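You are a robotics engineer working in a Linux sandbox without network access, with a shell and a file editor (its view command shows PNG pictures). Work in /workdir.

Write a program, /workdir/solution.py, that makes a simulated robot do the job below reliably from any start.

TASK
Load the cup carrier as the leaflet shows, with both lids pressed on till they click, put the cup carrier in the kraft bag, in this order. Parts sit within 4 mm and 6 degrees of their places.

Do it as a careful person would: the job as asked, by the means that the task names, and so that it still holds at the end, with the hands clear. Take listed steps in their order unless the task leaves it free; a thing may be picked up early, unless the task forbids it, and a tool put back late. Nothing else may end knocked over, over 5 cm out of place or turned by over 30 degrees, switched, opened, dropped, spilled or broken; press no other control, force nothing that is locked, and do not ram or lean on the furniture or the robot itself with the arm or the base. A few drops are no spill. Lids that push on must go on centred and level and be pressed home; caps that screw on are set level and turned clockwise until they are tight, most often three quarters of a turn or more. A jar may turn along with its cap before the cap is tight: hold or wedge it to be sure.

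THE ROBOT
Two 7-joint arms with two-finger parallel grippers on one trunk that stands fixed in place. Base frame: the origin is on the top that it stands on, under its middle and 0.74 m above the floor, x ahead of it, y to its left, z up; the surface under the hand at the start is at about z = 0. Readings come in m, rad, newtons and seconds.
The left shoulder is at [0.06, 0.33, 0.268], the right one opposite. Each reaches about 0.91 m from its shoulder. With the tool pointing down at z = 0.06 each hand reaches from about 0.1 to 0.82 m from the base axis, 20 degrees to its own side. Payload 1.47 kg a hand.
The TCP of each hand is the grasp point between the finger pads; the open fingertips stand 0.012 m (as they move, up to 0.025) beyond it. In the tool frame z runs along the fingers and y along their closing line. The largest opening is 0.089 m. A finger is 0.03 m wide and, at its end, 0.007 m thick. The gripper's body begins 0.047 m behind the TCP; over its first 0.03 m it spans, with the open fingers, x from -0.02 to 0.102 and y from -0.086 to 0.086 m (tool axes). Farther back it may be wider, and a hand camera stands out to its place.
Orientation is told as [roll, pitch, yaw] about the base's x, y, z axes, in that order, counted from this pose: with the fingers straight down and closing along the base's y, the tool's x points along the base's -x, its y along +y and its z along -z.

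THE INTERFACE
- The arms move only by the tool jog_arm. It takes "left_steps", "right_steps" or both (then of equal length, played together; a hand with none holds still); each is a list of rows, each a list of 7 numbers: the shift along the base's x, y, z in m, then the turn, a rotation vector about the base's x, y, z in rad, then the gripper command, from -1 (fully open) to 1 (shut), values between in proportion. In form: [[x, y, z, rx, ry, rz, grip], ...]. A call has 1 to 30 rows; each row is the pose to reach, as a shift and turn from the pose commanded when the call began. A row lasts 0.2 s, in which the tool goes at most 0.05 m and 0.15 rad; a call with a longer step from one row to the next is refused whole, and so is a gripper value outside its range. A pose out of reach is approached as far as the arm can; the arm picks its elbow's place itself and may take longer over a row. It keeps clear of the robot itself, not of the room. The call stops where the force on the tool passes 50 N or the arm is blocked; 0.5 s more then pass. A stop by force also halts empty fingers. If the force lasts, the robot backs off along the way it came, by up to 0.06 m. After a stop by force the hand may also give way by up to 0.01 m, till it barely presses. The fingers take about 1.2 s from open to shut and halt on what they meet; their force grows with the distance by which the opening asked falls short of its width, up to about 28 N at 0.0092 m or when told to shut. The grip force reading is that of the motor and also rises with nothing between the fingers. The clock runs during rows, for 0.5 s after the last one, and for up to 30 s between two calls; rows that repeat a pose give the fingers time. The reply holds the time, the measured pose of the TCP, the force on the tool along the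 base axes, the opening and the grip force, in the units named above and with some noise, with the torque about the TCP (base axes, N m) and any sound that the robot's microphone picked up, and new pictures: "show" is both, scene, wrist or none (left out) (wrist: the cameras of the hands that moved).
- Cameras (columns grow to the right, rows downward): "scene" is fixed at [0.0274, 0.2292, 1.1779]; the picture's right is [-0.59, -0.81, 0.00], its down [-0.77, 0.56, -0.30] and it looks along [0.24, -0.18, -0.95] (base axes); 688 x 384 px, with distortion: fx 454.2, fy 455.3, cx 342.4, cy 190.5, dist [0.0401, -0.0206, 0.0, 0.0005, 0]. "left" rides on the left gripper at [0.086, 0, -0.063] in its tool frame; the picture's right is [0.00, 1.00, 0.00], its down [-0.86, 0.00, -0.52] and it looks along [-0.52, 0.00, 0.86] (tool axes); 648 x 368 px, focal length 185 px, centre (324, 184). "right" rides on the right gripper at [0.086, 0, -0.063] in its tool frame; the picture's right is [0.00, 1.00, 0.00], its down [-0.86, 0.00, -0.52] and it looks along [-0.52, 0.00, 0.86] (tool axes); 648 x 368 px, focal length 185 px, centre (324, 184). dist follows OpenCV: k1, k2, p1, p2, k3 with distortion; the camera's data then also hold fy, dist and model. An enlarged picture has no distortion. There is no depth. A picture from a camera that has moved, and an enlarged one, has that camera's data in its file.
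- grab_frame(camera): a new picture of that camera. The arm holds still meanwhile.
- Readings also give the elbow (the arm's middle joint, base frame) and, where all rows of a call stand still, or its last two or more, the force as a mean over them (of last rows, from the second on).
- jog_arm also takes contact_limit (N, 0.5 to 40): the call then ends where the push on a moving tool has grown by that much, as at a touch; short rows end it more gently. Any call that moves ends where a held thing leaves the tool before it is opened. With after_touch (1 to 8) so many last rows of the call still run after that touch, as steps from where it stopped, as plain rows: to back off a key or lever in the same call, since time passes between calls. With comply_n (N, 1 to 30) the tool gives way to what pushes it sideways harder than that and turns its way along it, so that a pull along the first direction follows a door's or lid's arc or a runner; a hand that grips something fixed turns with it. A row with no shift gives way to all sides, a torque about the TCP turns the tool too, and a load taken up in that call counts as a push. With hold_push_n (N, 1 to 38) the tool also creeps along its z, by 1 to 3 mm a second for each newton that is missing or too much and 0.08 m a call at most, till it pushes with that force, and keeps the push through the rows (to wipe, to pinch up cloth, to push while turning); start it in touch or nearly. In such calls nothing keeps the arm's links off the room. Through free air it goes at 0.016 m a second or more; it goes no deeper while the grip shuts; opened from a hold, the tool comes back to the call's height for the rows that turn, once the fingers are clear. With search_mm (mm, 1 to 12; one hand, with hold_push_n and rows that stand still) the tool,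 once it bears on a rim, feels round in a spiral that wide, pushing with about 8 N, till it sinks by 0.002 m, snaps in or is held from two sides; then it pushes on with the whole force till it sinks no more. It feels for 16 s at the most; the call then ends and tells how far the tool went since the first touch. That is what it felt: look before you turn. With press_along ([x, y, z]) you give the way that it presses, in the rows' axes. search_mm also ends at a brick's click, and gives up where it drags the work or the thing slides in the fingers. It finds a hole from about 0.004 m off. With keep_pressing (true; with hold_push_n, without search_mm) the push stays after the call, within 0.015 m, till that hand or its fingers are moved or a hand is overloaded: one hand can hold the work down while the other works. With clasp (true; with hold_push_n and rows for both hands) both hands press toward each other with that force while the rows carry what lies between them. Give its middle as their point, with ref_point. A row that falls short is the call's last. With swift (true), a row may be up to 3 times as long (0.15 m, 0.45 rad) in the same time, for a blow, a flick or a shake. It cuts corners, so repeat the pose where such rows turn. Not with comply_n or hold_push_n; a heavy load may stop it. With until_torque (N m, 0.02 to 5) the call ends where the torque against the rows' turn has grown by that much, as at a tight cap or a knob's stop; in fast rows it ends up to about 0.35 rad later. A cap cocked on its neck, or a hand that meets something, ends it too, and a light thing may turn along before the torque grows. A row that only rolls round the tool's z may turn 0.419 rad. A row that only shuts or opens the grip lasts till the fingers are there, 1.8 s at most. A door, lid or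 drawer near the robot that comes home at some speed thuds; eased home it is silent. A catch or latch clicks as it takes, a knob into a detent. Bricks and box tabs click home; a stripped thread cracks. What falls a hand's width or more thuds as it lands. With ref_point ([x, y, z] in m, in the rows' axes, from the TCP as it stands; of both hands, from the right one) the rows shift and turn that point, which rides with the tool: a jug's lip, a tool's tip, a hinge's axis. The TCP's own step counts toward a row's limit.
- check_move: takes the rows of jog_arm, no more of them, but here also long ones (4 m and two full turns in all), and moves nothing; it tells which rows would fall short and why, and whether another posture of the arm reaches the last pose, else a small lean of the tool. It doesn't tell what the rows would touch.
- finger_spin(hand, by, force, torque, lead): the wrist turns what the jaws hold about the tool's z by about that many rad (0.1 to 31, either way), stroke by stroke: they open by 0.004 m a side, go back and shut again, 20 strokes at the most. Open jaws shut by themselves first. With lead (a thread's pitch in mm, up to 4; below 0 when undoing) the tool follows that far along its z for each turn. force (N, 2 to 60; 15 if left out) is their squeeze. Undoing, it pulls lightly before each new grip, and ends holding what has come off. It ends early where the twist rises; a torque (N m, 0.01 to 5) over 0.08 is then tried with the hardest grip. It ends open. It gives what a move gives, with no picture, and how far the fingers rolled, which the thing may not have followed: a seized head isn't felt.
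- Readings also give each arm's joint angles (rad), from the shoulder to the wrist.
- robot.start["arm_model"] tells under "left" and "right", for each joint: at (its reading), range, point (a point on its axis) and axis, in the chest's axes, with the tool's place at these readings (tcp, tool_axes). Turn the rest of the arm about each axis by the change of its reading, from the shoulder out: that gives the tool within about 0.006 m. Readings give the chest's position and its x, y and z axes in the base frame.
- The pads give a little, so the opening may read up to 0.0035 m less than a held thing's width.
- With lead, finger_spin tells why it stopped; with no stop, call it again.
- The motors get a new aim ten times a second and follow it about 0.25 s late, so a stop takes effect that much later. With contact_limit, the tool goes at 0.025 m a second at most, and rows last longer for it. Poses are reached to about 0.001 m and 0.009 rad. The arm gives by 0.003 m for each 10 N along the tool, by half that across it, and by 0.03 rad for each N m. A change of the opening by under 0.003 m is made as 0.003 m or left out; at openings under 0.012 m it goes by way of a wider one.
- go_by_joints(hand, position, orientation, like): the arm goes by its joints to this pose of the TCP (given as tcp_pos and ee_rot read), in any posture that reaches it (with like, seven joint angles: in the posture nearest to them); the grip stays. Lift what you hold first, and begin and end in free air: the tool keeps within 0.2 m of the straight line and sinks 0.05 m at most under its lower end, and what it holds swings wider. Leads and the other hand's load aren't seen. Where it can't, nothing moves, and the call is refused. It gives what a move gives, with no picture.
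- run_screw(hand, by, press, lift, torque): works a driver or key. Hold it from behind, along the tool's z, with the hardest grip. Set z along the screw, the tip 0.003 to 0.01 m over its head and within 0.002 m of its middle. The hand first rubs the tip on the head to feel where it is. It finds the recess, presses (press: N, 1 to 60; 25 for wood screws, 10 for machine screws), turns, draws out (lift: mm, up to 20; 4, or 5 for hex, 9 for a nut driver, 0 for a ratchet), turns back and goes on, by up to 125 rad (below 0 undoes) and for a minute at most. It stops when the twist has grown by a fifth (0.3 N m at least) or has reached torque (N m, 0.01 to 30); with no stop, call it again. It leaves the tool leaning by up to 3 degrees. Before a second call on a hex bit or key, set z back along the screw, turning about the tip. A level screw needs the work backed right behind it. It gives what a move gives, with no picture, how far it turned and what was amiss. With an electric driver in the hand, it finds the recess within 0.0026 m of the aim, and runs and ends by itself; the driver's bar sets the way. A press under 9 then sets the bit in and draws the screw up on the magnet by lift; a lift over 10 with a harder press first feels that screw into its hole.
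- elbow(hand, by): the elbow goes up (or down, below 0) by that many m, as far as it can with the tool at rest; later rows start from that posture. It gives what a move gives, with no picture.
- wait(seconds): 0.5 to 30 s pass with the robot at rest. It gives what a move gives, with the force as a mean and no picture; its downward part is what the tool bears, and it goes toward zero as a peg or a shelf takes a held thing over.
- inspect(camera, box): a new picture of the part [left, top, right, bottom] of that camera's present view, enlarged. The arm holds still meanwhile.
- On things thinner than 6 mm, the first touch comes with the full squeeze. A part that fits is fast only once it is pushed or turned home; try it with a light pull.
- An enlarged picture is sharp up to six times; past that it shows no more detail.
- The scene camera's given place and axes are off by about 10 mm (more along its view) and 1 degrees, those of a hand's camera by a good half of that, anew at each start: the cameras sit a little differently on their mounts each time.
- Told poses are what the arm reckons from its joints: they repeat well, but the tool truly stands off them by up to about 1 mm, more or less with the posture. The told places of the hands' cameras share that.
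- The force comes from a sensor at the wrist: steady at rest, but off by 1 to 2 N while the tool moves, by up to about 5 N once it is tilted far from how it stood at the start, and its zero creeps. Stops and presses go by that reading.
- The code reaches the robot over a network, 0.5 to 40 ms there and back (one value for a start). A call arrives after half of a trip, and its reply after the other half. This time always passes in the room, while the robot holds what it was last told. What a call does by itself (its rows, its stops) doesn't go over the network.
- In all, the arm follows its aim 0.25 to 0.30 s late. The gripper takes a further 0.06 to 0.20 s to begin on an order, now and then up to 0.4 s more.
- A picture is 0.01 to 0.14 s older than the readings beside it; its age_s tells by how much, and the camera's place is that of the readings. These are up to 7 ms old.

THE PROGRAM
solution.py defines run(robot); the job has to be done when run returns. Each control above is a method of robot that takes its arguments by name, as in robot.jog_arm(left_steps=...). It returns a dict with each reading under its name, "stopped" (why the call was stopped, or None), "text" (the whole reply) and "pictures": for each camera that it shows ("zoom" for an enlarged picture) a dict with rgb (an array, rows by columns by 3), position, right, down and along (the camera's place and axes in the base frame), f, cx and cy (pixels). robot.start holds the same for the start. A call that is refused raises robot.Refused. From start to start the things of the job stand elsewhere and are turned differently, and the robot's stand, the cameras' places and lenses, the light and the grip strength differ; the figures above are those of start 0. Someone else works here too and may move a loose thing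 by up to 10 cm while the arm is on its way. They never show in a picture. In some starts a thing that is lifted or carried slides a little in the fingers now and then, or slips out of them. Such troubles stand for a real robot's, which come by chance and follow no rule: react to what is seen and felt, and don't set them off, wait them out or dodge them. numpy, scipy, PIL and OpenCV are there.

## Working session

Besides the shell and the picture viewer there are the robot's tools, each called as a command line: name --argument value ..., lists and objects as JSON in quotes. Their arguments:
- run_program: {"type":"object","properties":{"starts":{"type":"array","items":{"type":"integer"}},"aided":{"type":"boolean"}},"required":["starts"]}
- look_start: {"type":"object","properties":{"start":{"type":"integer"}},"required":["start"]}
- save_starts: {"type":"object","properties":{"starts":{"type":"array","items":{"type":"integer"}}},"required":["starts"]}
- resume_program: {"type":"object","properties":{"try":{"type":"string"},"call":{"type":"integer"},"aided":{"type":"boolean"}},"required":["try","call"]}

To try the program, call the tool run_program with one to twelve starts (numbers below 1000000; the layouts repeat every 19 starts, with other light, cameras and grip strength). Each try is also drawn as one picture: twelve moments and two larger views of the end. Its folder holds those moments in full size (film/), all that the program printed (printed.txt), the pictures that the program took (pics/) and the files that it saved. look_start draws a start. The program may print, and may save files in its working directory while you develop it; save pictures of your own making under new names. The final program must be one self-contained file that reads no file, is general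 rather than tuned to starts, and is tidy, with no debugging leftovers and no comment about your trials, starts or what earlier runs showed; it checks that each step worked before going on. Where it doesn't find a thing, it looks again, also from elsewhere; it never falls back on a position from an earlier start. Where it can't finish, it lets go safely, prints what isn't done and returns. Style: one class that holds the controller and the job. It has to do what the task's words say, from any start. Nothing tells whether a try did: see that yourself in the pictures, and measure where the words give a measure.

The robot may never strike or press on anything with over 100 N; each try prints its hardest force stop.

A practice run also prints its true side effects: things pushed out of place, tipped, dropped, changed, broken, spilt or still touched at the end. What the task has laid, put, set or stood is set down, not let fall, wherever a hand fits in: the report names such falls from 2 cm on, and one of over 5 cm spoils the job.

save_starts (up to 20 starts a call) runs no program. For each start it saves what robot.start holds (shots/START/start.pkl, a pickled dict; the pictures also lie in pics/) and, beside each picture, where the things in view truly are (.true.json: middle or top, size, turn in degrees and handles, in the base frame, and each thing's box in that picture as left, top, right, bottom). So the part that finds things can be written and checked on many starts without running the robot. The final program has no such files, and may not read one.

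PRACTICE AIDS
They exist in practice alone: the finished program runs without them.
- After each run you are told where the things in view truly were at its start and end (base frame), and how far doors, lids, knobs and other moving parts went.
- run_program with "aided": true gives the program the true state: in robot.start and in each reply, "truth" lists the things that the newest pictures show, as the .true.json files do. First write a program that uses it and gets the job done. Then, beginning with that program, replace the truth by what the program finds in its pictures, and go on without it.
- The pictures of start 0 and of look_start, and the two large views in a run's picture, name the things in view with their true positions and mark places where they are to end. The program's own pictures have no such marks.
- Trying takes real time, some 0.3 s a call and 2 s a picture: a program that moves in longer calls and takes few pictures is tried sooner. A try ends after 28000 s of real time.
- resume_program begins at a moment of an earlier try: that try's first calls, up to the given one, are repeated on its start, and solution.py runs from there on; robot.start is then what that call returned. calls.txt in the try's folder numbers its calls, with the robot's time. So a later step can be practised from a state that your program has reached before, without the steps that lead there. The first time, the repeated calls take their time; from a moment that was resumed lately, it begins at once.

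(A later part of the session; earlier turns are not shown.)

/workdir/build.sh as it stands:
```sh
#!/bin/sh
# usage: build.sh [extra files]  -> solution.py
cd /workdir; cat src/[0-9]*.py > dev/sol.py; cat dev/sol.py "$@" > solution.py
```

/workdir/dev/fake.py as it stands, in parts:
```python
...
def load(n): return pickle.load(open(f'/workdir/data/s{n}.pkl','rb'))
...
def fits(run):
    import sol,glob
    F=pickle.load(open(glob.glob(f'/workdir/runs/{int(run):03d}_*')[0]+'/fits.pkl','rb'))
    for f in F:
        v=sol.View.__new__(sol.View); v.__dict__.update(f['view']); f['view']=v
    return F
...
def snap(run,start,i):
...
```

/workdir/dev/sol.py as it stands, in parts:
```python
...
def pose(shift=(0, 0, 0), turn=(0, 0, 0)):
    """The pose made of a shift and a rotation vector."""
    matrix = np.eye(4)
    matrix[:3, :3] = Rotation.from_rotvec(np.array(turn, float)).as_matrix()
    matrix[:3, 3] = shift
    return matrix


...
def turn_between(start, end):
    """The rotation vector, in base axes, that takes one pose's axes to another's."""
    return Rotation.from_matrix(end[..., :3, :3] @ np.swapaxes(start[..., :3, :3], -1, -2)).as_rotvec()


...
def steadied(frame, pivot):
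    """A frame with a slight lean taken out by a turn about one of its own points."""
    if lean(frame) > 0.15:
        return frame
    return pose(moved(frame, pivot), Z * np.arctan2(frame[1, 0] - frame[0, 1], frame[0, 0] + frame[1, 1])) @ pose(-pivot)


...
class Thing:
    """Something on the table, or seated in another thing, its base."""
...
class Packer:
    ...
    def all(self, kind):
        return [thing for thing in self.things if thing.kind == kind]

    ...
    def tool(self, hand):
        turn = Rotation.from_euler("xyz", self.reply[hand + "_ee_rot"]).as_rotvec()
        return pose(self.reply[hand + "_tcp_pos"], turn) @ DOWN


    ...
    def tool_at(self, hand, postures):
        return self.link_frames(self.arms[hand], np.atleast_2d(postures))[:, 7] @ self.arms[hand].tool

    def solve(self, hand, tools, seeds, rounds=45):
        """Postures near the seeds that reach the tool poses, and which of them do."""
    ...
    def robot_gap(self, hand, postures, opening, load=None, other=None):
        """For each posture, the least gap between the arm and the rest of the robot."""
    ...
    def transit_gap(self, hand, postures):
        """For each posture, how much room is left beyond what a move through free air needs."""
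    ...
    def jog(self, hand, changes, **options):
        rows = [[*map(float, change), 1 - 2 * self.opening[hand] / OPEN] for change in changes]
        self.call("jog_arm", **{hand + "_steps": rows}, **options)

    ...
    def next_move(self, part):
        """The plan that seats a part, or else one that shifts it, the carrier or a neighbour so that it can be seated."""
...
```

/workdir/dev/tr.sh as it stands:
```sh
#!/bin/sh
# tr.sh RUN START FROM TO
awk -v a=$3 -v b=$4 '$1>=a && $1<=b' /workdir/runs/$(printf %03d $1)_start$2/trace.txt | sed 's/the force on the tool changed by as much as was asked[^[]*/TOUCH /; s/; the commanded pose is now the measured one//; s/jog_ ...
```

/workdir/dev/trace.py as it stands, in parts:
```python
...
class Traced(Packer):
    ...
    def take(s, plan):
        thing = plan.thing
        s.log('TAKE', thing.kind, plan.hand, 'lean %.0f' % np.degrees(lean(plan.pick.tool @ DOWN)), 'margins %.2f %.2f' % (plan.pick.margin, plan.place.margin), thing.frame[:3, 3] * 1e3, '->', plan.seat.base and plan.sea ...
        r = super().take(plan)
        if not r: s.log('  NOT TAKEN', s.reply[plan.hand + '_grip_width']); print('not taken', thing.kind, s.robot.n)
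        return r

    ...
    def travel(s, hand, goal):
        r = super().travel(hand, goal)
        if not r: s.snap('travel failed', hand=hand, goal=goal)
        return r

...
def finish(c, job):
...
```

```bash
cd /workdir && dev/tr.sh 23 2 95 600; echo; dev/tr.sh 23 10 95 240
```

```text
  99   127    fit#3 zoom vial q 0.65 n 71 d [-0.5  0.7  1.3] [0. 0. 0.] err [-0.6  0.1  1.3] tilt 0.0/0
 103   131    fit#7 zoom vial q 0.79 n 71 d [-0.2  0.8  1. ] [-0.  0. -0.] err [-0.   0.3  1. ] tilt 0.0/0
 108   136    fit#8 HELD vial q 0.61 d [ 0.1  0.1 -0.4] [-0.1 -0.2  0. ] err [-0.2  0.7  0.4] tilt 0.1/1
 109   138 PUT vial carrier width 0.0219
 113   142    fit#12 zoom carrier q 0.86 n 220 d [ 0.   0.  -0.3] [ 0.   0.  -0.2] err [-1.   0.1 -0.8] tilt 0.0/0
 114   142    fit#13 HELD vial q 0.56 d [-1.3  0.1  0.1] [-0.   1.3  0. ] err [-0.6 -0.2  0.7] tilt 1.2/1
 118   146    fit#16 zoom carrier q 0.84 n 133 d [ 0.3 -0.7 -1.5] [0.  0.  0.3] err [-0.3 -0.7 -2. ] tilt 0.0/0
 119   146    fit#17 HELD vial q 0.75 d [ 1.1  0.  -0.7] [-0.  -0.5  0. ] err [0.3 0.5 1.1] tilt 0.2/1
 120   148    stop row 10 (left hand): TOUCH [] [316.8 204.5  91. ] [-0.5, 0.3, 1.1] 0.0216
 125   153    fit#21 zoom vial q 0.83 n 45 d [-0.4  0.7  0.7] [ 0.7 -0.4 -0. ] err [-0.7  0.8  0.7] tilt 0.8/0
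 125   153   done [50.2 36.1 12.7] lean 0.8
 125   153   snap#1 advance vial
 125   153 TAKE vial left lean 9 margins 1.00 0.48 [147.  658.9   0. ] -> carrier
 130   160    fit#26 zoom vial q 0.82 n 49 d [0.6 0.4 1.8] [-0.  0.  0.] err [-1.2  0.9  1.8] tilt 0.0/0
 134   163    fit#30 zoom vial q 0.84 n 71 d [0.5 0.2 0.9] [0.  0.  0.1] err [-0.7  0.8  0.9] tilt 0.0/0
 139   168    fit#31 HELD vial q 0.82 d [ 0.4 -0.1 -0.4] [-0.  -0.2 -0. ] err [ 0.  -0.   0.4] tilt 0.2/1
 140   171 PUT vial carrier width 0.0219
 146   178    fit#36 zoom carrier q 0.79 n 296 d [-0.2  0.1 -0.8] [ 0.  -0.  -0.2] err [-1.  -0.5 -1.3] tilt 0.0/0
 147   178    fit#37 HELD vial q 0.78 d [ 0.7 -0.2 -0.1] [0.  0.2 0. ] err [-0.5  0.4  0.7] tilt 0.1/0
 151   182    fit#41 zoom carrier q 0.72 n 199 d [ 0.2 -0.  -0.5] [ 0. -0.  0.] err [-0.6 -0.4 -1. ] tilt 0.0/0
 152   182    fit#42 HELD vial q 0.77 d [ 0.3 -0.1 -0.3] [-0.  -0.2  0. ] err [-0.5  0.2  1.3] tilt 0.2/0
 153   185    stop row 10 (left hand): TOUCH [] [320.3 102.9  90.8] [-0.6, 0.4, 1.2] 0.0219
 158   189    fit#47 zoom vial q 0.89 n 43 d [-0.2 -0.4  0.7] [ 0.2 -0.4 -0. ] err [-1.   0.5  0.7] tilt 0.5/0
 158   189   done [-49.3  35.9  12.7] lean 0.5
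 158   189   snap#2 advance napkin
 158   189 TAKE carrier left lean 0 margins 1.00 1.00 [354.3 155.2  -0. ] -> None
 163   197    fit#52 zoom carrier q 0.86 n 288 d [ 0.2 -0.1  0.2] [ 0.  -0.  -0.2] err [-1.7 -0.4 -0.3] tilt 0.0/0
 167   200    fit#56 zoom carrier q 0.85 n 272 d [ 0.2 -0.1  0. ] [ 0. -0.  0.] err [-1.4 -0.5 -0.5] tilt 0.0/0
 172   205    fit#57 HELD carrier q 0.79 d [ 0.3 -0.1  0.2] [ 0.1 -0.2 -0. ] err [-1.3  0.  -0.7] tilt 0.2/0
 173   208 PUT carrier None width 0.0060
 178   222    fit#58 HELD carrier q 0.81 d [1.6 0.1 0.4] [-0.1 -0.1 -0.1] err [ 0.5 -0.2 -0.4] tilt 0.3/1
 182   226    fit#59 HELD carrier q 0.84 d [-0.2  0.   0.3] [-0.1  0.  -0.1] err [ 0.1 -0.5 -0.4] tilt 0.3/0
 183   228    stop row 7 (left hand): TOUCH [] [333.7 168.7 178.6] [-0.2, 0.2, 0.0] 0.006
 188   233    fit#65 zoom carrier q 0.88 n 288 d [-0.4 -0.2 -0.2] [-0. -0. -0.] err [-0.7  0.3 -0.7] tilt 0.0/0
 188   233   done [339.3 179.3  -0. ] lean 0.0
 188   233   snap#3 advance napkin
 188   233 TAKE napkin left lean 34 margins 0.54 0.37 [ 76.8 504.2   5.4] -> carrier
 193   240    fit#69 zoom napkin q 0.85 n 41 d [ 0.4 -0.7 -0.9] [-0.8 -0.1  0.1] err [-1.4  0.  -0.5] tilt 0.3/0
 197   243    fit#72 zoom napkin q 0.74 n 41 d [-0.6 -0.4  0.6] [-0.2  0.4  0. ] err [-1.2 -0.5  0.1] tilt 0.5/0
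 202   248    fit#73 HELD napkin q 0.81 d [ 1.1 -0.1 -1.2] [ 0.  -1.6 -0. ] err [-0.8 -0.2  0.5] tilt 2.1/0
 203   250 PUT napkin carrier width 0.0468
 207   254    fit#76 zoom carrier q 0.84 n 237 d [-0.  -0.1 -0.1] [-0.   0.   0.1] err [-1.3  1.4 -0.6] tilt 0.0/0
 208   254    fit#77 HELD napkin q 0.84 d [ 0.1 -0.2 -0.2] [ 0.   0.9 -0. ] err [-0.4  0.3  0.6] tilt 1.2/0
 212   257    fit#80 zoom carrier q 0.87 n 154 d [-0.  -0.1 -0. ] [-0.  0. -0.] err [-1.2  1.4 -0.5] tilt 0.0/0
 213   257    fit#81 HELD napkin q 0.87 d [ 0.1 -0.2 -0.8] [0.  0.2 0. ] err [-0.9  0.3  0.6] tilt 0.4/2
 214   260    stop row 10 (left hand): TOUCH [] [358.6 213.  115.7] [-0.6, 0.8, 1.1] 0.0468
 219   264    fit#85 zoom napkin q 0.77 n 41 d [ 0.3  0.2 -0.7] [ 0.   0.4 -0.1] err [-1.8 -0.1 -0.7] tilt 0.4/0
 219   264   done [-0.2 36.2 11.3] lean 0.4
 219   264   snap#4 advance cup
 219   264 TAKE cup left lean 0 margins 1.00 0.94 [357.6 468.1   0. ] -> carrier
 224   270    fit#89 zoom cup q 0.96 n 169 d [ 0.  -0.1  0.6] [-0.  -0.   0.3] err [-0.4 -0.2  0.1] tilt 0.0/0
 228   274    fit#92 zoom cup q 0.92 n 195 d [ 0.  -0.   0.1] [-0.   0.  -0.1] err [ 0.3 -0.2 -0.4] tilt 0.0/0
 233   278    fit#93 HELD cup q 0.88 d [0.2 0.1 0. ] [-0.1  0.  -0. ] err [ 0.5 -0.2 -0.5] tilt 0.1/0
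 234   281 PUT cup carrier width 0.0588
 235   283    go_by_joints stopped (left hand): the held thing left the tool ['heard: thud'] [361.8 414.1 317.6] [-0.3, 0.0, -0.5] 0.048
 235   283   MISSING ['cup']
 235   283 FIND AGAIN cup
 255   300   snap#5 search cup
 255   300   search 0.89 (array([348.9, 399. ,   0. ]), '0') 2s
 255   300   found True [-13.4 -15.1   0. ] err [-1.1  0.  -0.5] tilt 0.0/0 [([0.35, 0.399, 0.058], 0), ([0.271, 0.47, 0.058], 0)]
 255   300   snap#6 advance cup
 255   300 TAKE cup left lean 0 margins 1.00 0.94 [348.9 399.    0. ] -> carrier
 260   308    fit#99 zoom cup q 0.93 n 169 d [-0.   0.1  0. ] [0.  0.  0.1] err [-1.2  0.2 -0.5] tilt 0.0/0
 264   311    fit#103 zoom cup q 0.83 n 195 d [-0.1 -0.1 -0.2] [0.  0.  0.1] err [-0.7 -0.2 -0.7] tilt 0.0/0
 269   316    fit#104 HELD cup q 0.71 d [ 0.  -0.7 -0.2] [0.  0.1 0.1] err [ 0.2  0.  -0.3] tilt 0.3/0
 270   319 PUT cup carrier width 0.0588
 274   322    fit#109 zoom carrier q 0.84 n 127 d [ 0.  -0.  -0.8] [-0.   0.   0.1] err [-1.7  0.6 -1.3] tilt 0.0/0
 275   322    fit#110 HELD cup q 0.84 d [0.3 0.2 0.1] [-0.   0.2 -0. ] err [-1.  -0.3 -0.4] tilt 0.1/0
 279   326    fit#114 zoom carrier q 0.75 n 88 d [0.  0.5 1. ] [ 0.  -0.   0.2] err [-1.4  0.9  0.5] tilt 0.0/0
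 280   326    fit#115 HELD cup q 0.82 d [-0.1  0.   0. ] [ 0.  -0.1  0. ] err [ 0.1 -0.4 -0.9] tilt 0.1/0
 281   329    stop row 11 (left hand): TOUCH [] [286.3 190.  128.6] [-0.5, 0.3, -2.6] 0.0588
 286   333    fit#120 zoom cup q 0.95 n 173 d [ 0.4 -0.5 -0.3] [ 0.2  0.3 -0. ] err [-1.3 -0.4  0.2] tilt 0.3/0
 286   333   done [-51.3 -17.7  11.7] lean 0.3
 286   333   snap#7 advance cup
 286   333 TAKE cup left lean 0 margins 0.81 0.97 [270.  470.4   0. ] -> carrier
 291   341    fit#124 zoom cup q 0.94 n 169 d [ 0.  -0.   0.2] [ 0.  -0.   0.1] err [-0.7  0.8 -0.3] tilt 0.0/0
 295   344    fit#128 zoom cup q 0.91 n 195 d [-0.1  0.  -0.1] [-0. -0. -0.] err [-0.2  0.8 -0.6] tilt 0.0/0
 300   349    fit#129 HELD cup q 0.87 d [-0.2  0.2 -0. ] [-0.   0.1 -0. ] err [-0.4  0.8 -0.5] tilt 0.1/0
 301   352 PUT cup carrier width 0.0588
 305   355    fit#132 zoom carrier q 0.91 n 114 d [-0.5  0.2 -3.5] [-0.  -0.   0.1] err [-1.   1.1 -4. ] tilt 0.0/0
 306   355    fit#133 HELD cup q 0.80 d [ 0.4 -0.1 -0.7] [ 0. -0.  0.] err [ 0.  -0.4  0.8] tilt 0.5/0
 310   358    fit#136 zoom carrier q 0.90 n 90 d [-0.2 -0.2 -0.5] [-0.   0.   0.1] err [-0.8  0.6 -1. ] tilt 0.0/0
 311   358    fit#137 HELD cup q 0.84 d [ 0.1  0.1 -0.4] [ 0.   0.1 -0. ] err [-0.  -0.4  0.9] tilt 0.2/0
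 312   362    stop row 11 (left hand): TOUCH [] [375.8 138.6 128.7] [-0.3, 0.6, -1.8] 0.0588
 317   367    fit#142 zoom cup q 0.96 n 173 d [0.3 0.3 1. ] [-0.  -0.1 -0. ] err [-0.1  0.   1.5] tilt 0.1/0
 317   367   done [ 51.7 -17.1  13. ] lean 0.1
 317   367   snap#8 advance lid
 317   367 TAKE lid right lean 26 margins 0.63 0.74 [144.7 243.5   0. ] -> cup
 326   388    fit#145 zoom lid q 0.76 n 125 d [ 0.3 -0.5  0.6] [-0. -0. -0.] err [-0.9 -1.6  0.6] tilt 0.0/0
 330   392    fit#148 zoom lid q 0.74 n 121 d [ 0.   0.2 -0.1] [-0. -0. -0.] err [-0.4 -1.5 -0.1] tilt 0.0/0
 335   397    fit#149 HELD lid q 0.77 d [-0.   0.3 -0.3] [-0.   0.2 -0. ] err [ 0.6 -1.7  0.3] tilt 0.2/0
 336   400 PUT lid cup width 0.0525
 341   405    fit#152 zoom cup q 0.86 n 179 d [ 0.3 -0.1 -0.7] [-0.1  0.2 -0. ] err [-0.1 -0.8  0.8] tilt 0.1/0
 342   405    fit#153 HELD lid q 0.63 d [-1.3 -0.   1.4] [ 0.1 -0.4 -0. ] err [ 1.  -0.7 -0. ] tilt 0.0/1
 346   408    fit#155 zoom cup q 0.79 n 144 d [-0.1 -0.1 -0.3] [ 0. -0.  0.] err [ 0.2 -0.7  0.5] tilt 0.1/0
 347   408    fit#156 HELD lid q 0.67 d [-0.   0.1  0.4] [ 0.  -0.1 -0. ] err [ 0.7 -0.2  0.3] tilt 0.2/1
 353   416    jog_arm None ['heard: snap'] [380.8 138.5 158.9] [-2.6, -2.6, 21.6] 0.0519
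 355   420   SHORT [ -1.   -1.3 -14.9] time: 419.6 | left_tcp_pos: [-0.2698, 0.4466, 0.5001] | left_ee_rot: [0.0, 0.004, -0.274] | left_contact_force: [-0.2, 0.5, -0.3] | left_ft_torque: [-0
 355   420   snap#9 short
 358   421    fit#160 zoom lid q 0.64 n 127 d [0.7 0.5 0.5] [ 0.1 -0.4 -0. ] err [-0.  -1.1  0.6] tilt 0.3/0
 358   421   done [ -0.4  -0.8 110.5] lean 0.4
 358   421   snap#10 advance lid
 358   421 TAKE lid right lean 34 margins 0.09 0.72 [234.7  58.6   0. ] -> cup
 363   428    fit#163 zoom lid q 0.76 n 92 d [-0.1  0.1 -0.6] [-0. -0.  0.] err [-1.   0.1 -0.6] tilt 0.0/0
 367   431    fit#165 zoom lid q 0.72 n 119 d [-0.  -0.1 -0. ] [ 0.  0. -0.] err [-0.6  0.2 -0. ] tilt 0.0/0
 372   436    fit#166 HELD lid q 0.70 d [ 0.4 -0.2 -0.5] [0.  0.3 0. ] err [-0.1  0.8  0.2] tilt 0.4/0
 373   439 PUT lid cup width 0.0519
 377   442    fit#167 zoom cup q 0.87 n 179 d [ 0.1 -0.3  0.2] [-0.2 -0.1  0. ] err [-1.8 -0.2  0.4] tilt 0.2/0
 378   442    fit#168 HELD lid q 0.72 d [0.6 0.1 0.2] [-0.  -0.1  0. ] err [-1.2 -0.5 -0.4] tilt 0.6/1
 382   445    fit#170 zoom cup q 0.81 n 168 d [ 0.2  0.1 -0.1] [-0.  0.  0.] err [-1.7 -0.4  0.2] tilt 0.2/0
 383   445    fit#171 HELD lid q 0.75 d [ 0.   0.1 -0.1] [-0.  0.  0.] err [-1.3 -0.6 -0.1] tilt 0.3/0
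 389   453    jog_arm None ['heard: snap'] [281.5 192.1 158.4] [-1.8, -4.5, 21.7] 0.0519
 391   457   SHORT [  0.5  -2.7 -14.2] time: 456.9 | left_tcp_pos: [-0.2698, 0.4466, 0.5001] | left_ee_rot: [0.0, 0.004, -0.274] | left_contact_force: [-0.4, 0.5, -0.2] | left_ft_torque: [-0
 391   457   snap#11 short
 394   458    fit#173 zoom lid q 0.65 n 127 d [0.  0.6 0.4] [0.2 0.5 0. ] err [-1.1 -0.2  0.2] tilt 0.8/0
 394   458   done [ -0.4   0.5 110.4] lean 0.6
 394   458   snap#12 advance straw
 394   458 TAKE straw left lean 17 margins 1.00 1.00 [144.4 470.    5.6] -> carrier
 402   474    fit#175 zoom straw q 0.79 n 75 d [ 0.2  0.1 -0.1] [ 0.3  0.1 -0. ] err [-1.   1.6  0.4] tilt 0.5/0
 406   477    fit#177 zoom straw q 0.73 n 79 d [-0.1  0.5 -0.2] [ 0.4 -0.3 -0. ] err [-0.4  1.4  0.2] tilt 0.9/0
 411   482    fit#178 HELD straw q 0.68 d [-0.1 -0.3 -0.3] [ 0.   0.7 -0. ] err [0.  1.2 0.5] tilt 1.6/0
 412   485 PUT straw carrier width 0.0099
 416   490    fit#179 zoom carrier q 0.77 n 62 d [-0.   0.3  0.2] [-0.  -0.  -0.2] err [-0.6 -0.8 -0.3] tilt 0.0/0
 417   490    fit#180 HELD straw q 0.75 d [1.  0.  0.2] [ 0.  -1.3 -0. ] err [-0.  -1.   0.5] tilt 0.3/0
 421   493    fit#181 zoom carrier q 0.68 n 51 d [ 0.2  0.1 -0.7] [-0.  -0.   0.2] err [ 0.3 -0.5 -1.2] tilt 0.0/0
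 422   493    fit#182 HELD straw q 0.74 d [-0.3  0.2  0.1] [-0. -0.  0.] err [-0.1 -0.4 -0.2] tilt 0.3/0
 423   496    stop row 10 (left hand): TOUCH [] [428.6 171.  170. ] [-0.1, 0.5, 0.6] 0.0099
 428   501    fit#183 zoom straw q 0.77 n 73 d [-0.   0.5  0.2] [-0.1  0.5  0. ] err [-0.8 -0.9  0.2] tilt 0.5/0
 428   501   done [79.2 36.  12.2] lean 0.5
 428   501   snap#13 advance straw
 428   501 TAKE straw left lean 17 margins 1.00 1.00 [189.4 447.    5.3] -> carrier
 433   509    fit#185 zoom straw q 0.75 n 75 d [ 0.3  0.4 -0.2] [ 0.4 -0.  -0. ] err [-1.4  0.5  0.1] tilt 0.3/0
 437   512    fit#187 zoom straw q 0.65 n 79 d [-0.1  0.2  0.1] [ 0.2 -0.4 -0. ] err [-0.5  0.5  0.2] tilt 0.7/0
 442   517    fit#188 HELD straw q 0.68 d [-0.  -0.4 -0.5] [ 0.   0.8 -0. ] err [0.5 0.9 0.7] tilt 1.6/0
 443   520 PUT straw carrier width 0.0099
 447   523    fit#190 zoom carrier q 0.60 n 108 d [0.2 0.5 2. ] [-0.  -0.   0.2] err [0.2 1.2 1.5] tilt 0.0/0
 448   523    fit#191 HELD straw q 0.66 d [ 0.6  0.4 -0.2] [ 0.1 -1.7 -0. ] err [-0.4 -0.3  0.1] tilt 0.0/0
 452   526    fit#193 zoom carrier q 0.65 n 94 d [0.4 0.4 0.2] [-0.  -0.  -0.4] err [ 0.3  1.2 -0.3] tilt 0.0/0
 453   526    fit#194 HELD straw q 0.67 d [ 0.5 -0.2 -0.4] [ 0.1 -0.  -0. ] err [ 0.5 -0.3  0.2] tilt 0.4/0
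 454   529    stop row 10 (left hand): TOUCH [] [288.8 252.3 170.6] [-0.4, 0.2, 0.7] 0.0099
 459   534    fit#196 zoom straw q 0.73 n 73 d [-1.2  0.3 -0.1] [ 0.2  0.  -0. ] err [-0.3  0.3 -0.1] tilt 0.2/0
 459   534   done [-81.3  35.8  11.9] lean 0.2
 459   534   snap#14 advance carrier
 459   534 TAKE carrier left lean 0 margins 1.00 1.00 [340.2 181.1  -0. ] -> bag
 464   539    fit#198 zoom carrier q 0.80 n 101 d [-0.4 -0.2 -0.6] [0.  0.  0.1] err [-0.8 -0.3 -1.1] tilt 0.0/0
 468   542    fit#199 zoom carrier q 0.78 n 81 d [-0.   0.7 -0. ] [ 0.   0.  -0.1] err [-0.4  0.2 -0.5] tilt 0.0/0
 473   547    fit#200 HELD carrier q 0.72 d [1.8 0.1 0.1] [-0.  -0.8 -0. ] err [-0.4 -0.6 -0.4] tilt 0.8/0
 474   550 PUT carrier bag width 0.0060
 479   564    fit#202 HELD carrier q 0.66 d [-0.4  0.  -0.3] [ 0.1 -0.  -0. ] err [ 0.  -1.   0.4] tilt 0.2/0
 483   566    fit#204 HELD carrier q 0.72 d [ 0.1  0.2 -0.2] [ 0.1 -0.  -0. ] err [-0.2 -0.3  0.2] tilt 0.2/1
 484   574    stop row 30 (left hand): TOUCH [] [ 267.4 -110.1  179.3] [0.1, 0.7, -4.8] 0.006
 489   578    fit#206 zoom carrier q 0.55 n 104 d [ 1.4  1.3 -0.5] [ 0.2 -1.   0.1] err [-1.  -0.5  0. ] tilt 1.0/0
 489   578    fit#208 wide straw q 0.26 n 61 d [ 2.4  0.2 -0.3] [0.  0.1 0. ] err [ 0.3 -6.3 -0.8] tilt 0.7/5
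 489   578   MISSING ['straw']
 489   578 FIND AGAIN straw
 513   606   snap#15 search straw
 513   606   search 0.42 (array([ 204.2, -221.3,    5. ]), '90') 3s
 513   606   found True [-14.9 -30.   -6.5] err [ 59.1 -38.6 -82. ] tilt 90.0/5 [([0.22, -0.185, 0.087], 5), ([0.214, -0.029, 0.087], 5)]
 514   610   snap#16 advance cup

  96   113 survey [('leaflet', None, [603.0, 50.0, -0.0]), ('bag', None, [256.0, -410.0, -0.0]), ('carrier', None, [188.0, -148.0, -0.0]), ('stand', None, [217.0, 243.0, 0.0]), ('cup', 'red'
  96   113   snap#0 advance vial
  96   113 TAKE vial left lean 0 margins 0.52 0.33 [104.8  50.6   0. ] -> carrier
 102   134    fit#2 zoom vial q 0.74 n 65 d [0.5 0.  1.4] [0. 0. 0.] err [-0.5  2.   1.4] tilt 0.0/0
 106   137    fit#5 zoom vial q 0.84 n 71 d [-0.1 -0.  -0.4] [ 0.  0. -0.] err [-0.6  1.4 -0.4] tilt 0.0/0
 111   142    fit#6 HELD vial q 0.76 d [-0.  -0.   0.2] [-0.  -0.2  0. ] err [-0.7  1.7 -0.2] tilt 0.2/0
 112   145 PUT vial carrier width 0.0221
 116   149    fit#9 zoom carrier q 0.78 n 304 d [ 0.2  0.1 -1.6] [-0.   0.   0.1] err [-1.1  1.7 -2.1] tilt 0.0/0
 117   149    fit#10 HELD vial q 0.76 d [-0.9  0.1 -0.4] [-0.   0.1 -0. ] err [-0.3  1.1 -0.2] tilt 0.2/0
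 121   152    fit#12 zoom carrier q 0.70 n 162 d [ 0.1  0.2 -0.5] [ 0.  -0.   0.1] err [-1.   1.3 -1. ] tilt 0.0/0
 122   152    fit#13 HELD vial q 0.70 d [-0.1  0.2 -0.1] [-0.1  0.  -0. ] err [-0.3  1.4  0.6] tilt 0.3/0
 123   155    stop row 10 (left hand): TOUCH [] [166.5 -90.3  88.6] [0.3, -0.1, 0.5] 0.0221
 128   159    fit#16 zoom vial q 0.84 n 45 d [-0.7 -0.6  0.5] [-0.1 -0.   0. ] err [-0.9  1.2  0.5] tilt 0.1/0
 128   159   done [48.2 36.4 12.5] lean 0.1
 128   159   snap#1 advance vial
 128   159 TAKE vial left lean 34 margins 0.35 0.95 [165.6 313.    0. ] -> carrier
 133   165    fit#18 zoom vial q 0.85 n 61 d [0.7 0.1 1.7] [ 0. -0. -0.] err [-0.6  0.2  1.7] tilt 0.0/0
 137   169    fit#20 zoom vial q 0.64 n 75 d [ 0.1 -0.   0. ] [-0.  0.  0.] err [-1.5  0.2  0. ] tilt 0.0/0
 138   170   SHORT [ 0.1  0.2 19.9] time: 170.1 | left_tcp_pos: [0.1689, 0.3134, 0.1013] | left_ee_rot: [0.002, -0.601, -3.14] | left_contact_force: [-0.2, 0.0, 0.0] | left_ft_torque: [0.01,
 138   170   snap#2 short
 138   170   NOT TAKEN 0.0415
 138   170   MISSING []
 139   172   snap#3 advance vial
 139   172 TAKE vial left lean 34 margins 0.20 0.95 [164.5 313.2   0. ] -> carrier
 141   175   REFUSED go_by_joints it found no way there; nothing moved
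 156   186   snap#4 travel failed
 156   186   NOT TAKEN 0.0415
 156   186   MISSING ['vial']
 156   186 FIND AGAIN vial
 176   203   found True [ 0.5  0.1 -0. ] err [-1.   0.3  0. ] tilt 0.0/0 [([0.166, 0.313, 0.035], 0), ([0.167, -0.091, 0.047], 0)]
 176   203   snap#5 advance vial
 176   203 TAKE vial left lean 34 margins 0.04 0.95 [165.  313.3   0. ] -> carrier
 178   206   REFUSED go_by_joints it found no way there; nothing moved
 193   220   snap#6 travel failed
 193   220   NOT TAKEN 0.0415
 193   220   MISSING []
 193   220   snap#7 advance vial
 193   220 TAKE vial left lean 34 margins 0.04 0.95 [165.  313.3   0. ] -> carrier
 195   223   REFUSED go_by_joints it found no way there; nothing moved
 210   234   snap#8 travel failed
 210   234   NOT TAKEN 0.0415
 210   234   MISSING ['vial']
 210   234 FIND AGAIN vial
 230   250   found True [ 0.1 -0.  -0. ] err [-0.9  0.3  0. ] tilt 0.0/0 [([0.166, 0.313, 0.035], 0), ([0.167, -0.091, 0.047], 0)]
 230   250   snap#9 advance vial
```

View /workdir/runs/023_start2/film.png

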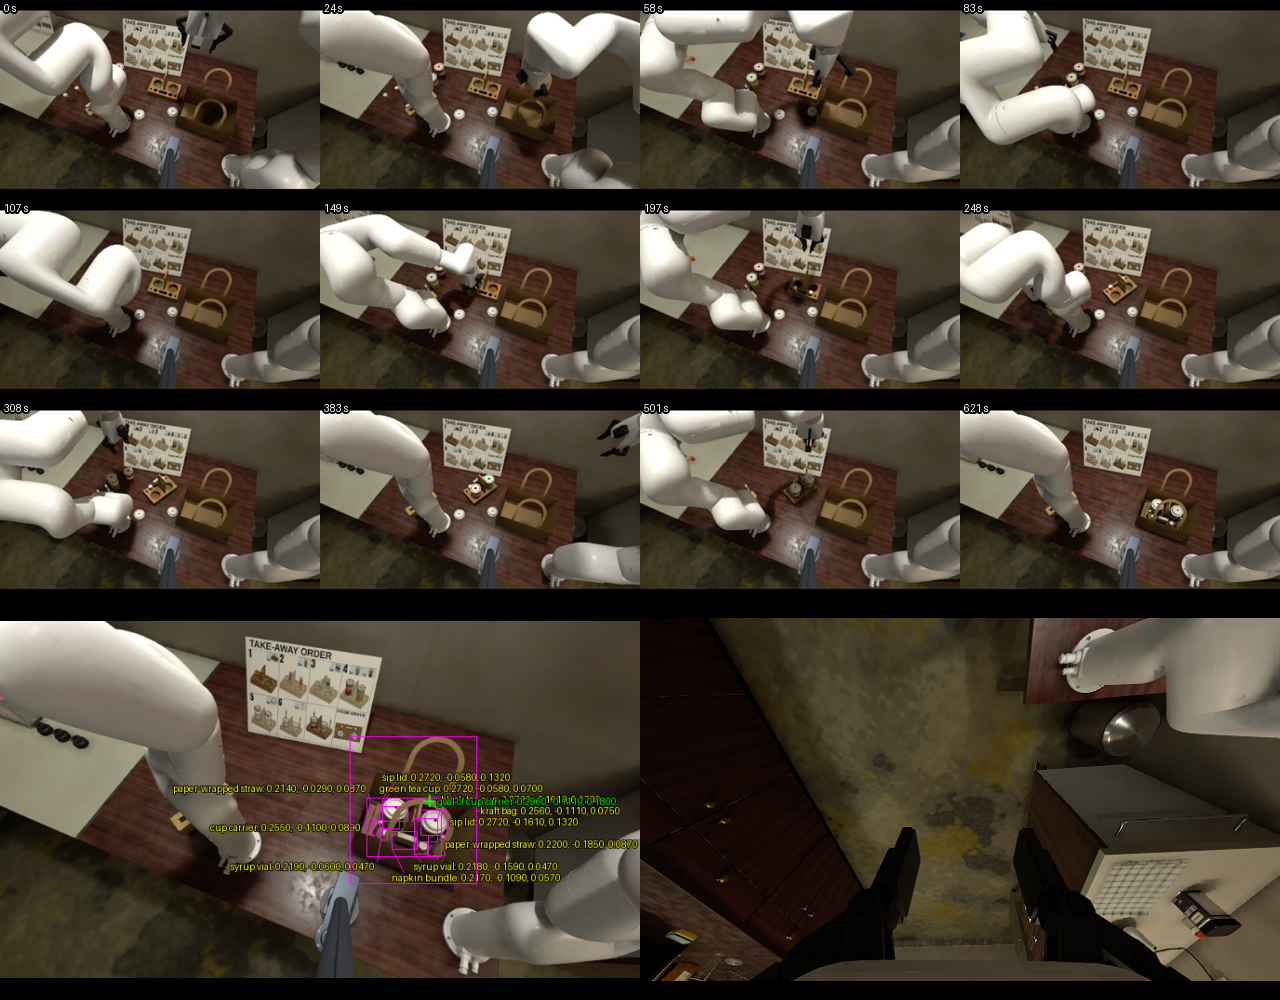

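```bash
cd /workdir && cat > dev/tilts.py <<'EOF'
import sys,pickle,glob
for d in sys.argv[1:]:
    F=pickle.load(open(d+'/fits.pkl','rb')); last=None; print(d)
    for f in F:
        o=[(t['name'][:7],t['centre'],t.get('tilt')) for t in f['truth'] if t['name'] in('paper-wrapped straw','cup carrier')]
        if f['call']>F[-1]['call']-45 and o!=last: print(f['call'],o)
        last=o
EOF
python3 dev/tilts.py runs/023_start2; sed -n 470,490p runs/023_start2/calls.txt | cut -c1-200
```

```text
runs/023_start2
446 [('cup car', [0.34, 0.18, 0.089], 0), ('paper-w', [0.288, 0.25, 0.265], 0)]
451 [('cup car', [0.34, 0.18, 0.089], 0), ('paper-w', [0.288, 0.253, 0.133], 0)]
458 [('cup car', [0.34, 0.18, 0.089], 0), ('paper-w', [0.289, 0.253, 0.087], 0)]
463 [('cup car', [0.34, 0.18, 0.089], 0), ('paper-w', [0.289, 0.253, 0.087], 0), ('paper-w', [0.427, 0.172, 0.087], 0)]
478 [('cup car', [0.256, -0.11, 0.278], 0), ('paper-w', [0.222, -0.186, 0.276], 5), ('paper-w', [0.214, -0.031, 0.277], 6)]
482 [('cup car', [0.256, -0.11, 0.26], 1), ('paper-w', [0.221, -0.185, 0.258], 5), ('paper-w', [0.214, -0.03, 0.258], 6)]
488 [('cup car', [0.255, -0.11, 0.089], 0), ('paper-w', [0.22, -0.185, 0.087], 5), ('paper-w', [0.214, -0.029, 0.087], 5)]
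470 546.0 s jog_arm
471 547.1 s wait
472 547.1 s grab_frame
473 547.1 s inspect
474 549.9 s jog_arm
475 556.5 s jog_arm
476 563.0 s jog_arm
477 564.1 s wait
478 564.1 s grab_frame
479 564.2 s inspect
480 565.1 s jog_arm
481 566.1 s wait
482 566.1 s grab_frame
483 566.2 s inspect
484 574.0 s jog_arm
485 575.2 s jog_arm
486 577.1 s jog_arm
487 578.2 s wait
488 578.2 s grab_frame
489 578.3 s inspect
490 581.0 s go_by_joints
```

```bash
cd /workdir && cat > dev/resume.py <<'EOF'


def resumed(robot, run, start, i, cls=None):
    S = pickle.load(open(f'/workdir/runs/{run:03d}_start{start}/snaps.pkl', 'rb'))[i]
    class R:
        start, Refused = S['start'], robot.Refused
        def __getattr__(s, n): return getattr(robot, n)
    c = (cls or Traced)(R())
    c.things = [Thing(k, p, None, col) for k, p, b, col in S['things']]
    for t, (k, p, b, col) in zip(c.things, S['things']): t.base = None if b is None else c.things[b]
    c.reply, c.mounts, c.opening, c.working, c.hover = S['reply'], S['mounts'], S['opening'], S['working'], S['hover']
    c.ground = Delaunay(S['ground']); c.robot.n = S['call']; c.survey = lambda: None
    return c
EOF
cat > /tmp/x1.py <<'EOF'

class Exp(Traced):
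    def call(s, control, **k):
        super().call(control, **k)
        if control in ('jog_arm', 'go_by_joints') and s.robot.n > 466:
            T = {}
            for cam in ('left', 'scene'):
                for t in s.robot.r.grab_frame(camera=cam)['truth']:
                    if t['name'] in ('paper-wrapped straw', 'cup carrier'): T[tuple(t['centre'])] = (t['name'][:3], t['centre'], t.get('tilt'))
            print(s.robot.n, len(k.get('left_steps', [])), list(T.values()))

def run(robot):
    c = resumed(robot, 23, 2, 14, Exp)
    def job():
        p = c.next_move(c.all('carrier')[0]); c.take(p)
        while not c.travel(p.hand, p.place.above): pass
    finish(c, job)
EOF
./build.sh dev/trace.py dev/resume.py /tmp/x1.py
```

```text
(no output)
```

resume_program --try "023_start2" --call 459 --aided true

```text
start 2: the program ran to its end; ended at 565 s after 27 calls; force stops 0; side effects: carrier is still touched; picture: runs/024_start2/film.png
truly, at the start (base frame, m): cup carrier middle [0.355, 0.156, 0.089], turned 92.0 degrees; black tea cup middle [0.358, 0.468, 0.058], turned -86.0 degrees; syrup vial middle [0.149, 0.658, 0.035], turned 158.0 degrees; green tea cup middle [0.271, 0.47, 0.058], turned -2.0 degrees; syrup vial middle [0.083, 0.692, 0.035], turned 158.0 degrees; paper-wrapped straw middle [0.19, 0.447, 0.08], turned -117.0 degrees; paper-wrapped straw middle [0.145, 0.469, 0.08], turned -117.0 degrees; napkin bundle middle [0.078, 0.503, 0.05], turned 153.0 degrees; sip lid middle [0.236, 0.059, 0.01], turned -91.0 degrees; sip lid middle [0.146, 0.244, 0.01], turned 157.0 degrees; kraft bag middle [0.259, -0.11, 0.075]
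truly, at the end (base frame, m): cup carrier middle [0.255, -0.11, 0.278], turned 90.0 degrees; black tea cup middle [0.272, -0.161, 0.259], turned 134.0 degrees; syrup vial middle [0.218, -0.16, 0.236], turned -157.0 degrees; green tea cup middle [0.271, -0.058, 0.259], turned 134.0 degrees; syrup vial middle [0.218, -0.061, 0.236], turned 130.0 degrees; paper-wrapped straw middle [0.216, -0.19, 0.276], turned -14.0 degrees; paper-wrapped straw middle [0.213, -0.029, 0.276], turned 135.0 degrees; napkin bundle middle [0.217, -0.11, 0.246], turned -90.0 degrees; sip lid middle [0.271, -0.161, 0.321], turned 105.0 degrees; sip lid middle [0.27, -0.058, 0.321], turned -26.0 degrees; kraft bag middle [0.258, -0.11, 0.075]
469 8 [('cup', [0.34, 0.18, 0.089], 0), ('pap', [0.289, 0.253, 0.087], 0), ('pap', [0.427, 0.172, 0.087], 0)]
470 2 [('cup', [0.34, 0.18, 0.089], 0), ('pap', [0.289, 0.253, 0.087], 0), ('pap', [0.427, 0.172, 0.087], 0)]
474 10 [('cup', [0.339, 0.181, 0.279], 0), ('pap', [0.288, 0.255, 0.277], 1), ('pap', [0.427, 0.173, 0.277], 0), ('pap', [0.289, 0.255, 0.277], 1)]
475 30 [('cup', [0.324, 0.046, 0.291], 1), ('pap', [0.236, 0.038, 0.289], 1), ('pap', [0.375, 0.118, 0.29], 1)]
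476 30 [('cup', [0.255, -0.11, 0.278], 0), ('pap', [0.216, -0.189, 0.276], 2), ('pap', [0.213, -0.029, 0.276], 5), ('pap', [0.216, -0.19, 0.276], 2)]
```

```bash
cd /workdir && cat > /tmp/x1.py <<'EOF'

SPEED = 0.4
class Exp(Traced):
    def tilts(s):
        T = {}
        for cam in ('left', 'scene'):
            for t in s.robot.r.grab_frame(camera=cam)['truth']:
                if t['name'] in ('paper-wrapped straw',): T[tuple(np.round(t['centre'], 1))] = (t.get('tilt'))
        return list(T.values())

    def carry(self, hand, posture):
        joints, start = self.joints(hand), self.tool(hand)
        for share in (1, 0.7, 0.5, 0.35, 0.25, 0.17, 0.12, 0.08):
            ramp = np.cumsum(np.r_[0, np.minimum(np.minimum(np.arange(1, 31), np.arange(30, 0, -1)), 5)])
            ease = share * ramp / ramp[-1]
            tools = self.tool_at(hand, joints + np.outer(ease, posture - joints))
            tools = np.array([steadied(tool @ np.linalg.inv(self.way.tool), self.way.point) @ self.way.tool for tool in tools])
            if max(np.linalg.norm(np.diff(tools[:, :3, 3], axis=0), axis=1).max() / 0.025,
                   np.linalg.norm(turn_between(tools[:-1], tools[1:]), axis=1).max() / 0.09) < SPEED:
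                break
        changes = np.c_[tools[:, :3, 3] - tools[0, :3, 3], turn_between(start, tools)]
        self.jog(hand, changes[1:])
        print(share, self.tilts(), end=' | ')
        return share if np.linalg.norm(self.tool(hand)[:3, 3] - start[:3, 3] - changes[-1, :3]) < 0.01 else 0

def run(robot):
    c = resumed(robot, 23, 2, 14, Exp)
    def job():
        p = c.next_move(c.all('carrier')[0]); c.take(p); print(c.tilts())
        for k in range(4):
            c.travel(p.hand, (p.place.above, p.pick.above)[k % 2]); print()
    finish(c, job)
EOF
./build.sh dev/trace.py dev/resume.py /tmp/x1.py
```

```text
(no output)
```

resume_program --try "023_start2" --call 459 --aided true

```text
start 2: the program ran to its end; ended at 632 s after 53 calls; force stops 0; side effects: carrier is still touched; picture: runs/025_start2/film.png
truly, at the start (base frame, m): cup carrier middle [0.355, 0.156, 0.089], turned 92.0 degrees; black tea cup middle [0.358, 0.468, 0.058], turned -86.0 degrees; syrup vial middle [0.149, 0.658, 0.035], turned 158.0 degrees; green tea cup middle [0.271, 0.47, 0.058], turned -2.0 degrees; syrup vial middle [0.083, 0.692, 0.035], turned 158.0 degrees; paper-wrapped straw middle [0.19, 0.447, 0.08], turned -117.0 degrees; paper-wrapped straw middle [0.145, 0.469, 0.08], turned -117.0 degrees; napkin bundle middle [0.078, 0.503, 0.05], turned 153.0 degrees; sip lid middle [0.236, 0.059, 0.01], turned -91.0 degrees; sip lid middle [0.146, 0.244, 0.01], turned 157.0 degrees; kraft bag middle [0.259, -0.11, 0.075]
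truly, at the end (base frame, m): cup carrier middle [0.34, 0.18, 0.271], turned -31.0 degrees; black tea cup middle [0.287, 0.191, 0.252], turned 13.0 degrees; syrup vial middle [0.315, 0.236, 0.228], turned 82.0 degrees; green tea cup middle [0.376, 0.139, 0.253], turned 13.0 degrees; syrup vial middle [0.401, 0.185, 0.23], turned 9.0 degrees; paper-wrapped straw middle [0.291, 0.257, 0.268], turned -136.0 degrees; paper-wrapped straw middle [0.429, 0.175, 0.27], turned 14.0 degrees; napkin bundle middle [0.359, 0.212, 0.239], turned 149.0 degrees; sip lid middle [0.287, 0.193, 0.315], turned -16.0 degrees; sip lid middle [0.376, 0.141, 0.316], turned -147.0 degrees; kraft bag middle [0.258, -0.11, 0.075]; leaflet middle [0.576, 0.312, 0.133], turned -82.0 degrees
[1, 0]
0.35 [1, 5] | 0.5 [1, 5] | 1 [1, 5] | 
0.35 [1, 5] | 0.5 [3, 6] | 1 [3, 5] | 
0.35 [1, 5] | 0.5 [5, 6] | 1 [5, 5] | 
0.35 [5, 6] | 0.5 [6, 6] | 1 [6, 6] |
```

```bash
cd /workdir && cat > /tmp/x1.py <<'EOF'

class Exp(Traced):
    def tilts(s):
        T = {}
        for cam in ('left', 'scene'):
            for t in s.robot.r.grab_frame(camera=cam)['truth']:
                if t['name'] in ('paper-wrapped straw',): T[tuple(np.round(t['centre'], 1))] = (t.get('tilt'))
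        return list(T.values())

def run(robot):
    c = resumed(robot, 23, 2, 14, Exp)
    def job():
        p = c.next_move(c.all('carrier')[0]); c.take(p); print(c.tilts())
        for k in range(2):
            c.call('wait', seconds=15); print('wait', c.tilts())
        ramp = np.cumsum(np.minimum(np.minimum(np.arange(1, 31), np.arange(30, 0, -1)), 8)); ramp = ramp / ramp[-1]
        for d in (0.03, 0.06, 0.12):
            for ch in ((0, -d, 0, 0, 0, 0), (0, d, 0, 0, 0, 0), (-d, 0, 0, 0, 0, 0), (d, 0, 0, 0, 0, 0), (0, 0, 0, 0, 0, 5 * d), (0, 0, 0, 0, 0, -5 * d)):
                c.jog('left', np.outer(ramp, ch)); print(ch, c.tilts())
    finish(c, job)
EOF
./build.sh dev/trace.py dev/resume.py /tmp/x1.py
```

```text
(no output)
```

resume_program --try "023_start2" --call 459 --aided true

```text
start 2: the program ran to its end; ended at 702 s after 77 calls; force stops 0; side effects: carrier is still touched; picture: runs/026_start2/film.png
truly, at the start (base frame, m): cup carrier middle [0.355, 0.156, 0.089], turned 92.0 degrees; black tea cup middle [0.358, 0.468, 0.058], turned -86.0 degrees; syrup vial middle [0.149, 0.658, 0.035], turned 158.0 degrees; green tea cup middle [0.271, 0.47, 0.058], turned -2.0 degrees; syrup vial middle [0.083, 0.692, 0.035], turned 158.0 degrees; paper-wrapped straw middle [0.19, 0.447, 0.08], turned -117.0 degrees; paper-wrapped straw middle [0.145, 0.469, 0.08], turned -117.0 degrees; napkin bundle middle [0.078, 0.503, 0.05], turned 153.0 degrees; sip lid middle [0.236, 0.059, 0.01], turned -91.0 degrees; sip lid middle [0.146, 0.244, 0.01], turned 157.0 degrees; kraft bag middle [0.259, -0.11, 0.075]
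truly, at the end (base frame, m): cup carrier middle [0.338, 0.179, 0.266], turned -31.0 degrees; black tea cup middle [0.286, 0.19, 0.247], turned 13.0 degrees; syrup vial middle [0.313, 0.235, 0.223], turned 82.0 degrees; green tea cup middle [0.375, 0.138, 0.248], turned 13.0 degrees; syrup vial middle [0.399, 0.184, 0.223], turned 9.0 degrees; paper-wrapped straw middle [0.29, 0.254, 0.263], turned -136.0 degrees; paper-wrapped straw middle [0.428, 0.173, 0.263], turned 14.0 degrees; napkin bundle middle [0.357, 0.21, 0.233], turned 149.0 degrees; sip lid middle [0.287, 0.192, 0.31], turned -16.0 degrees; sip lid middle [0.376, 0.14, 0.31], turned -147.0 degrees; kraft bag middle [0.258, -0.11, 0.075]; leaflet middle [0.576, 0.312, 0.133], turned -82.0 degrees
[1, 1]
wait [1, 1]
wait [1, 1]
(0, -0.03, 0, 0, 0, 0) [1, 1]
(0, 0.03, 0, 0, 0, 0) [1, 1]
(-0.03, 0, 0, 0, 0, 0) [1, 1]
(0.03, 0, 0, 0, 0, 0) [1, 1]
(0, 0, 0, 0, 0, 0.15) [1, 1]
(0, 0, 0, 0, 0, -0.15) [1, 1]
(0, -0.06, 0, 0, 0, 0) [2, 5]
(0, 0.06, 0, 0, 0, 0) [2, 5]
(-0.06, 0, 0, 0, 0, 0) [3, 5]
(0.06, 0, 0, 0, 0, 0) [4, 5]
(0, 0, 0, 0, 0, 0.3) [4, 6]
(0, 0, 0, 0, 0, -0.3) [4, 6]
(0, -0.12, 0, 0, 0, 0) [4, 6]
(0, 0.12, 0, 0, 0, 0) [4, 6]
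(-0.12, 0, 0, 0, 0, 0) [5, 6]
(0.12, 0, 0, 0, 0, 0) [5, 6]
(0, 0, 0, 0, 0, 0.6) [5, 6]
(0, 0, 0, 0, 0, -0.6) [5, 6]
```

```bash
cd /workdir && cat > /tmp/s.py <<'EOF'
import sys,time; sys.path.insert(0,'dev')
from fake import *; from sol import *
c,S=snap(23,10,2); h=S['hand']; q=c.joints(h); print(q, c.robot_gap(h,q,0.042)); 
p,g=c.solve(h,S['target'],[q]); print(p,g,c.robot_gap(h,p,0.042))
c,S=snap(23,10,1); p=c.next_move(c.things[S['part']]); print(p.pick.above,p.pick.margin)
for up in np.linspace(0.19,0,5): print(c.solve(h,pose(Z*up)@p.pick.tool,[p.pick.above])[0])
for i in (4,6): c,S=snap(23,10,i); print(c.joints(h),S['goal'],c.transit_gap(h,S['goal'][None]),c.tool_at(h,S['goal'])[0,:3,2:].T)
for i in (9,11): c,S=snap(23,2,i); print(c.joints('right'),S['reply']['text'][300:1500]); print(c.solve('right',S['target'],[c.joints('right')]))
EOF
python3 /tmp/s.py
```

```text
[ 0.799 -0.717 -0.812  2.913 -0.34   1.414  0.45 ] [0.036]
[[ 0.823 -0.644 -0.863  2.937 -0.359  1.318  0.431]] [ True] [0.037]
[ 0.874 -0.953 -0.579  2.543 -0.131  1.98   0.615] 0.3498443065335284
[[ 0.874 -0.953 -0.579  2.543 -0.131  1.98   0.615]]
[[ 0.859 -0.954 -0.641  2.668 -0.196  1.858  0.59 ]]
[[ 0.851 -0.922 -0.721  2.776 -0.269  1.719  0.562]]
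[[ 0.858 -0.841 -0.824  2.865 -0.348  1.552  0.531]]
[[ 0.907 -0.699 -0.961  2.927 -0.421  1.345  0.494]]
[ 0.768 -0.88  -0.483  2.19   0.056  2.213  0.819] [ 0.779 -1.017 -0.612  2.565 -0.098  1.953  0.791] [0.013] [[-0.545 -0.147 -0.825]
 [ 0.169  0.314  0.271]]
[ 0.77  -0.988 -0.538  2.225  0.086  2.154  1.084] [ 0.68  -1.096 -0.637  2.593 -0.072  1.92   0.971] [0.007] [[-0.489 -0.282 -0.825]
 [ 0.169  0.315  0.271]]
[ 0.906  0.496 -0.131  1.349  0.436  1.541  0.983]  0.3141, 0.564]
right_tcp_pos: [0.3793, 0.1368, 0.2422]
right_ee_rot: [0.007, -0.438, 2.875]
right_contact_force: [-0.4, -0.1, -0.3]
right_ft_torque: [-0.01, -0.05, -0.01]
right_grip_width: 0.0624
right_gripper_force: 0.1
right_joint angles: [0.906, 0.496, -0.131, 1.349, 0.436, 1.541, 0.983]
right_elbow: [0.1799, -0.189, 0.5012]
right joints allow a turn about the tool's z of: [2.094, -4.189]
chest position: [-0.0, -0.0002, 0.268]
chest axes: [[1.0, 0.0, 0.0], [0.0, 1.0, 0.0], [0.0, 0.0, 1.0]]
head pan, tilt: [0.377, 1.079]
(array([[ 0.9  ,  0.505, -0.13 ,  1.294,  0.436,  1.588,  0.997]]), array([ True]))
[ 1.159  0.22   0.234  1.836 -0.74   1.094 -1.405] , 0.3141, 0.564]
right_tcp_pos: [0.2815, 0.1886, 0.2434]
right_ee_rot: [-0.002, -0.604, 0.002]
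right_contact_force: [-0.4, -0.1, -0.3]
right_ft_torque: [0.03, -0.07, 0.0]
right_grip_width: 0.0627
right_gripper_force: 0.1
right_joint angles: [1.159, 0.22, 0.234, 1.836, -0.74, 1.094, -1.405]
right_elbow: [0.0939, -0.2212, 0.543]
right joints allow a turn about the tool's z of: [4.538, -1.571]
chest position: [-0.0, -0.0002, 0.268]
chest axes: [[1.0, 0.0, 0.0], [0.0, 1.0, 0.0], [0.0, 0.0, 1.0]]
head pan, tilt: [0.377, 1.079]
(array([[ 1.167,  0.219,  0.238,  1.801, -0.74 ,  1.134, -1.42 ]]), array([ True]))
```

```bash
cd /workdir && cat > /tmp/x1.py <<'EOF'

def run(robot):
    def ck(rows):
        r = robot.check_move(left_steps=[[*map(float, x), 0.05] for x in rows]); print(r['text'][:900], '\n', [k for k in r if k not in ('text',)][:12])
    ck([(0, 0, -0.005 * k, 0, 0, 0) for k in range(1, 9)])
    ck([(0.01, 0, -0.005 * k, 0, 0, 0) for k in range(1, 9)])
    ck([(0.02, 0, -0.005 * k, 0, 0, 0) for k in range(1, 9)])
EOF
cp /tmp/x1.py solution.py; grep -n "hold_push" -B12 -A12 /tmp/src_old/70_job.py | sed -n 1,70p
```

```text
70-                self.glide(hand, pose(Z * 0.003) @ tool, 0.01)
71-            free = self.felt()
72-            self.glide(hand, pose(-Z * 0.003) @ tool, 0.0015)
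73-            force, torque = self.felt() - free
74-            if force[2] < 2:
75-                break
76-            caught = np.cross(force, torque) + (force @ force) * (self.tool(hand) @ self.held.grasp - self.tool(hand))[:3, 3] * -1
77-            tool[:2, 3] = self.tool(hand)[:2, 3] + 0.001 * unit(caught[:2])
78-        else:
79-            return False
80-        for force in (22, 28, 34):
81-            self.call("jog_arm", **{hand + "_steps": [[0, 0, 0, 0, 0, 0, 1 - 2 * self.opening[hand] / OPEN]] * 6},
82:                      hold_push_n=force, press_along=[0, 0, -1])
83-            if "snap" in self.reply["text"]:
84-                return True
85-        return False
86-
87-    def put(self, place, base, seat):
88-        """Set the held thing into a seat of another thing, or of the table, and let go."""
89-        hand, held, thing = self.working, self.held, self.held.thing
90-        goal = Thing(thing.kind, seat, base)
91-        goal.frame = place.tool @ np.linalg.inv(held.way.tool)
92-        if not self.travel(hand, place.above):
93-            self.still_held()
94-            raise Unfinished(f"the {hand} arm finds no way on with a {thing.kind}")
```

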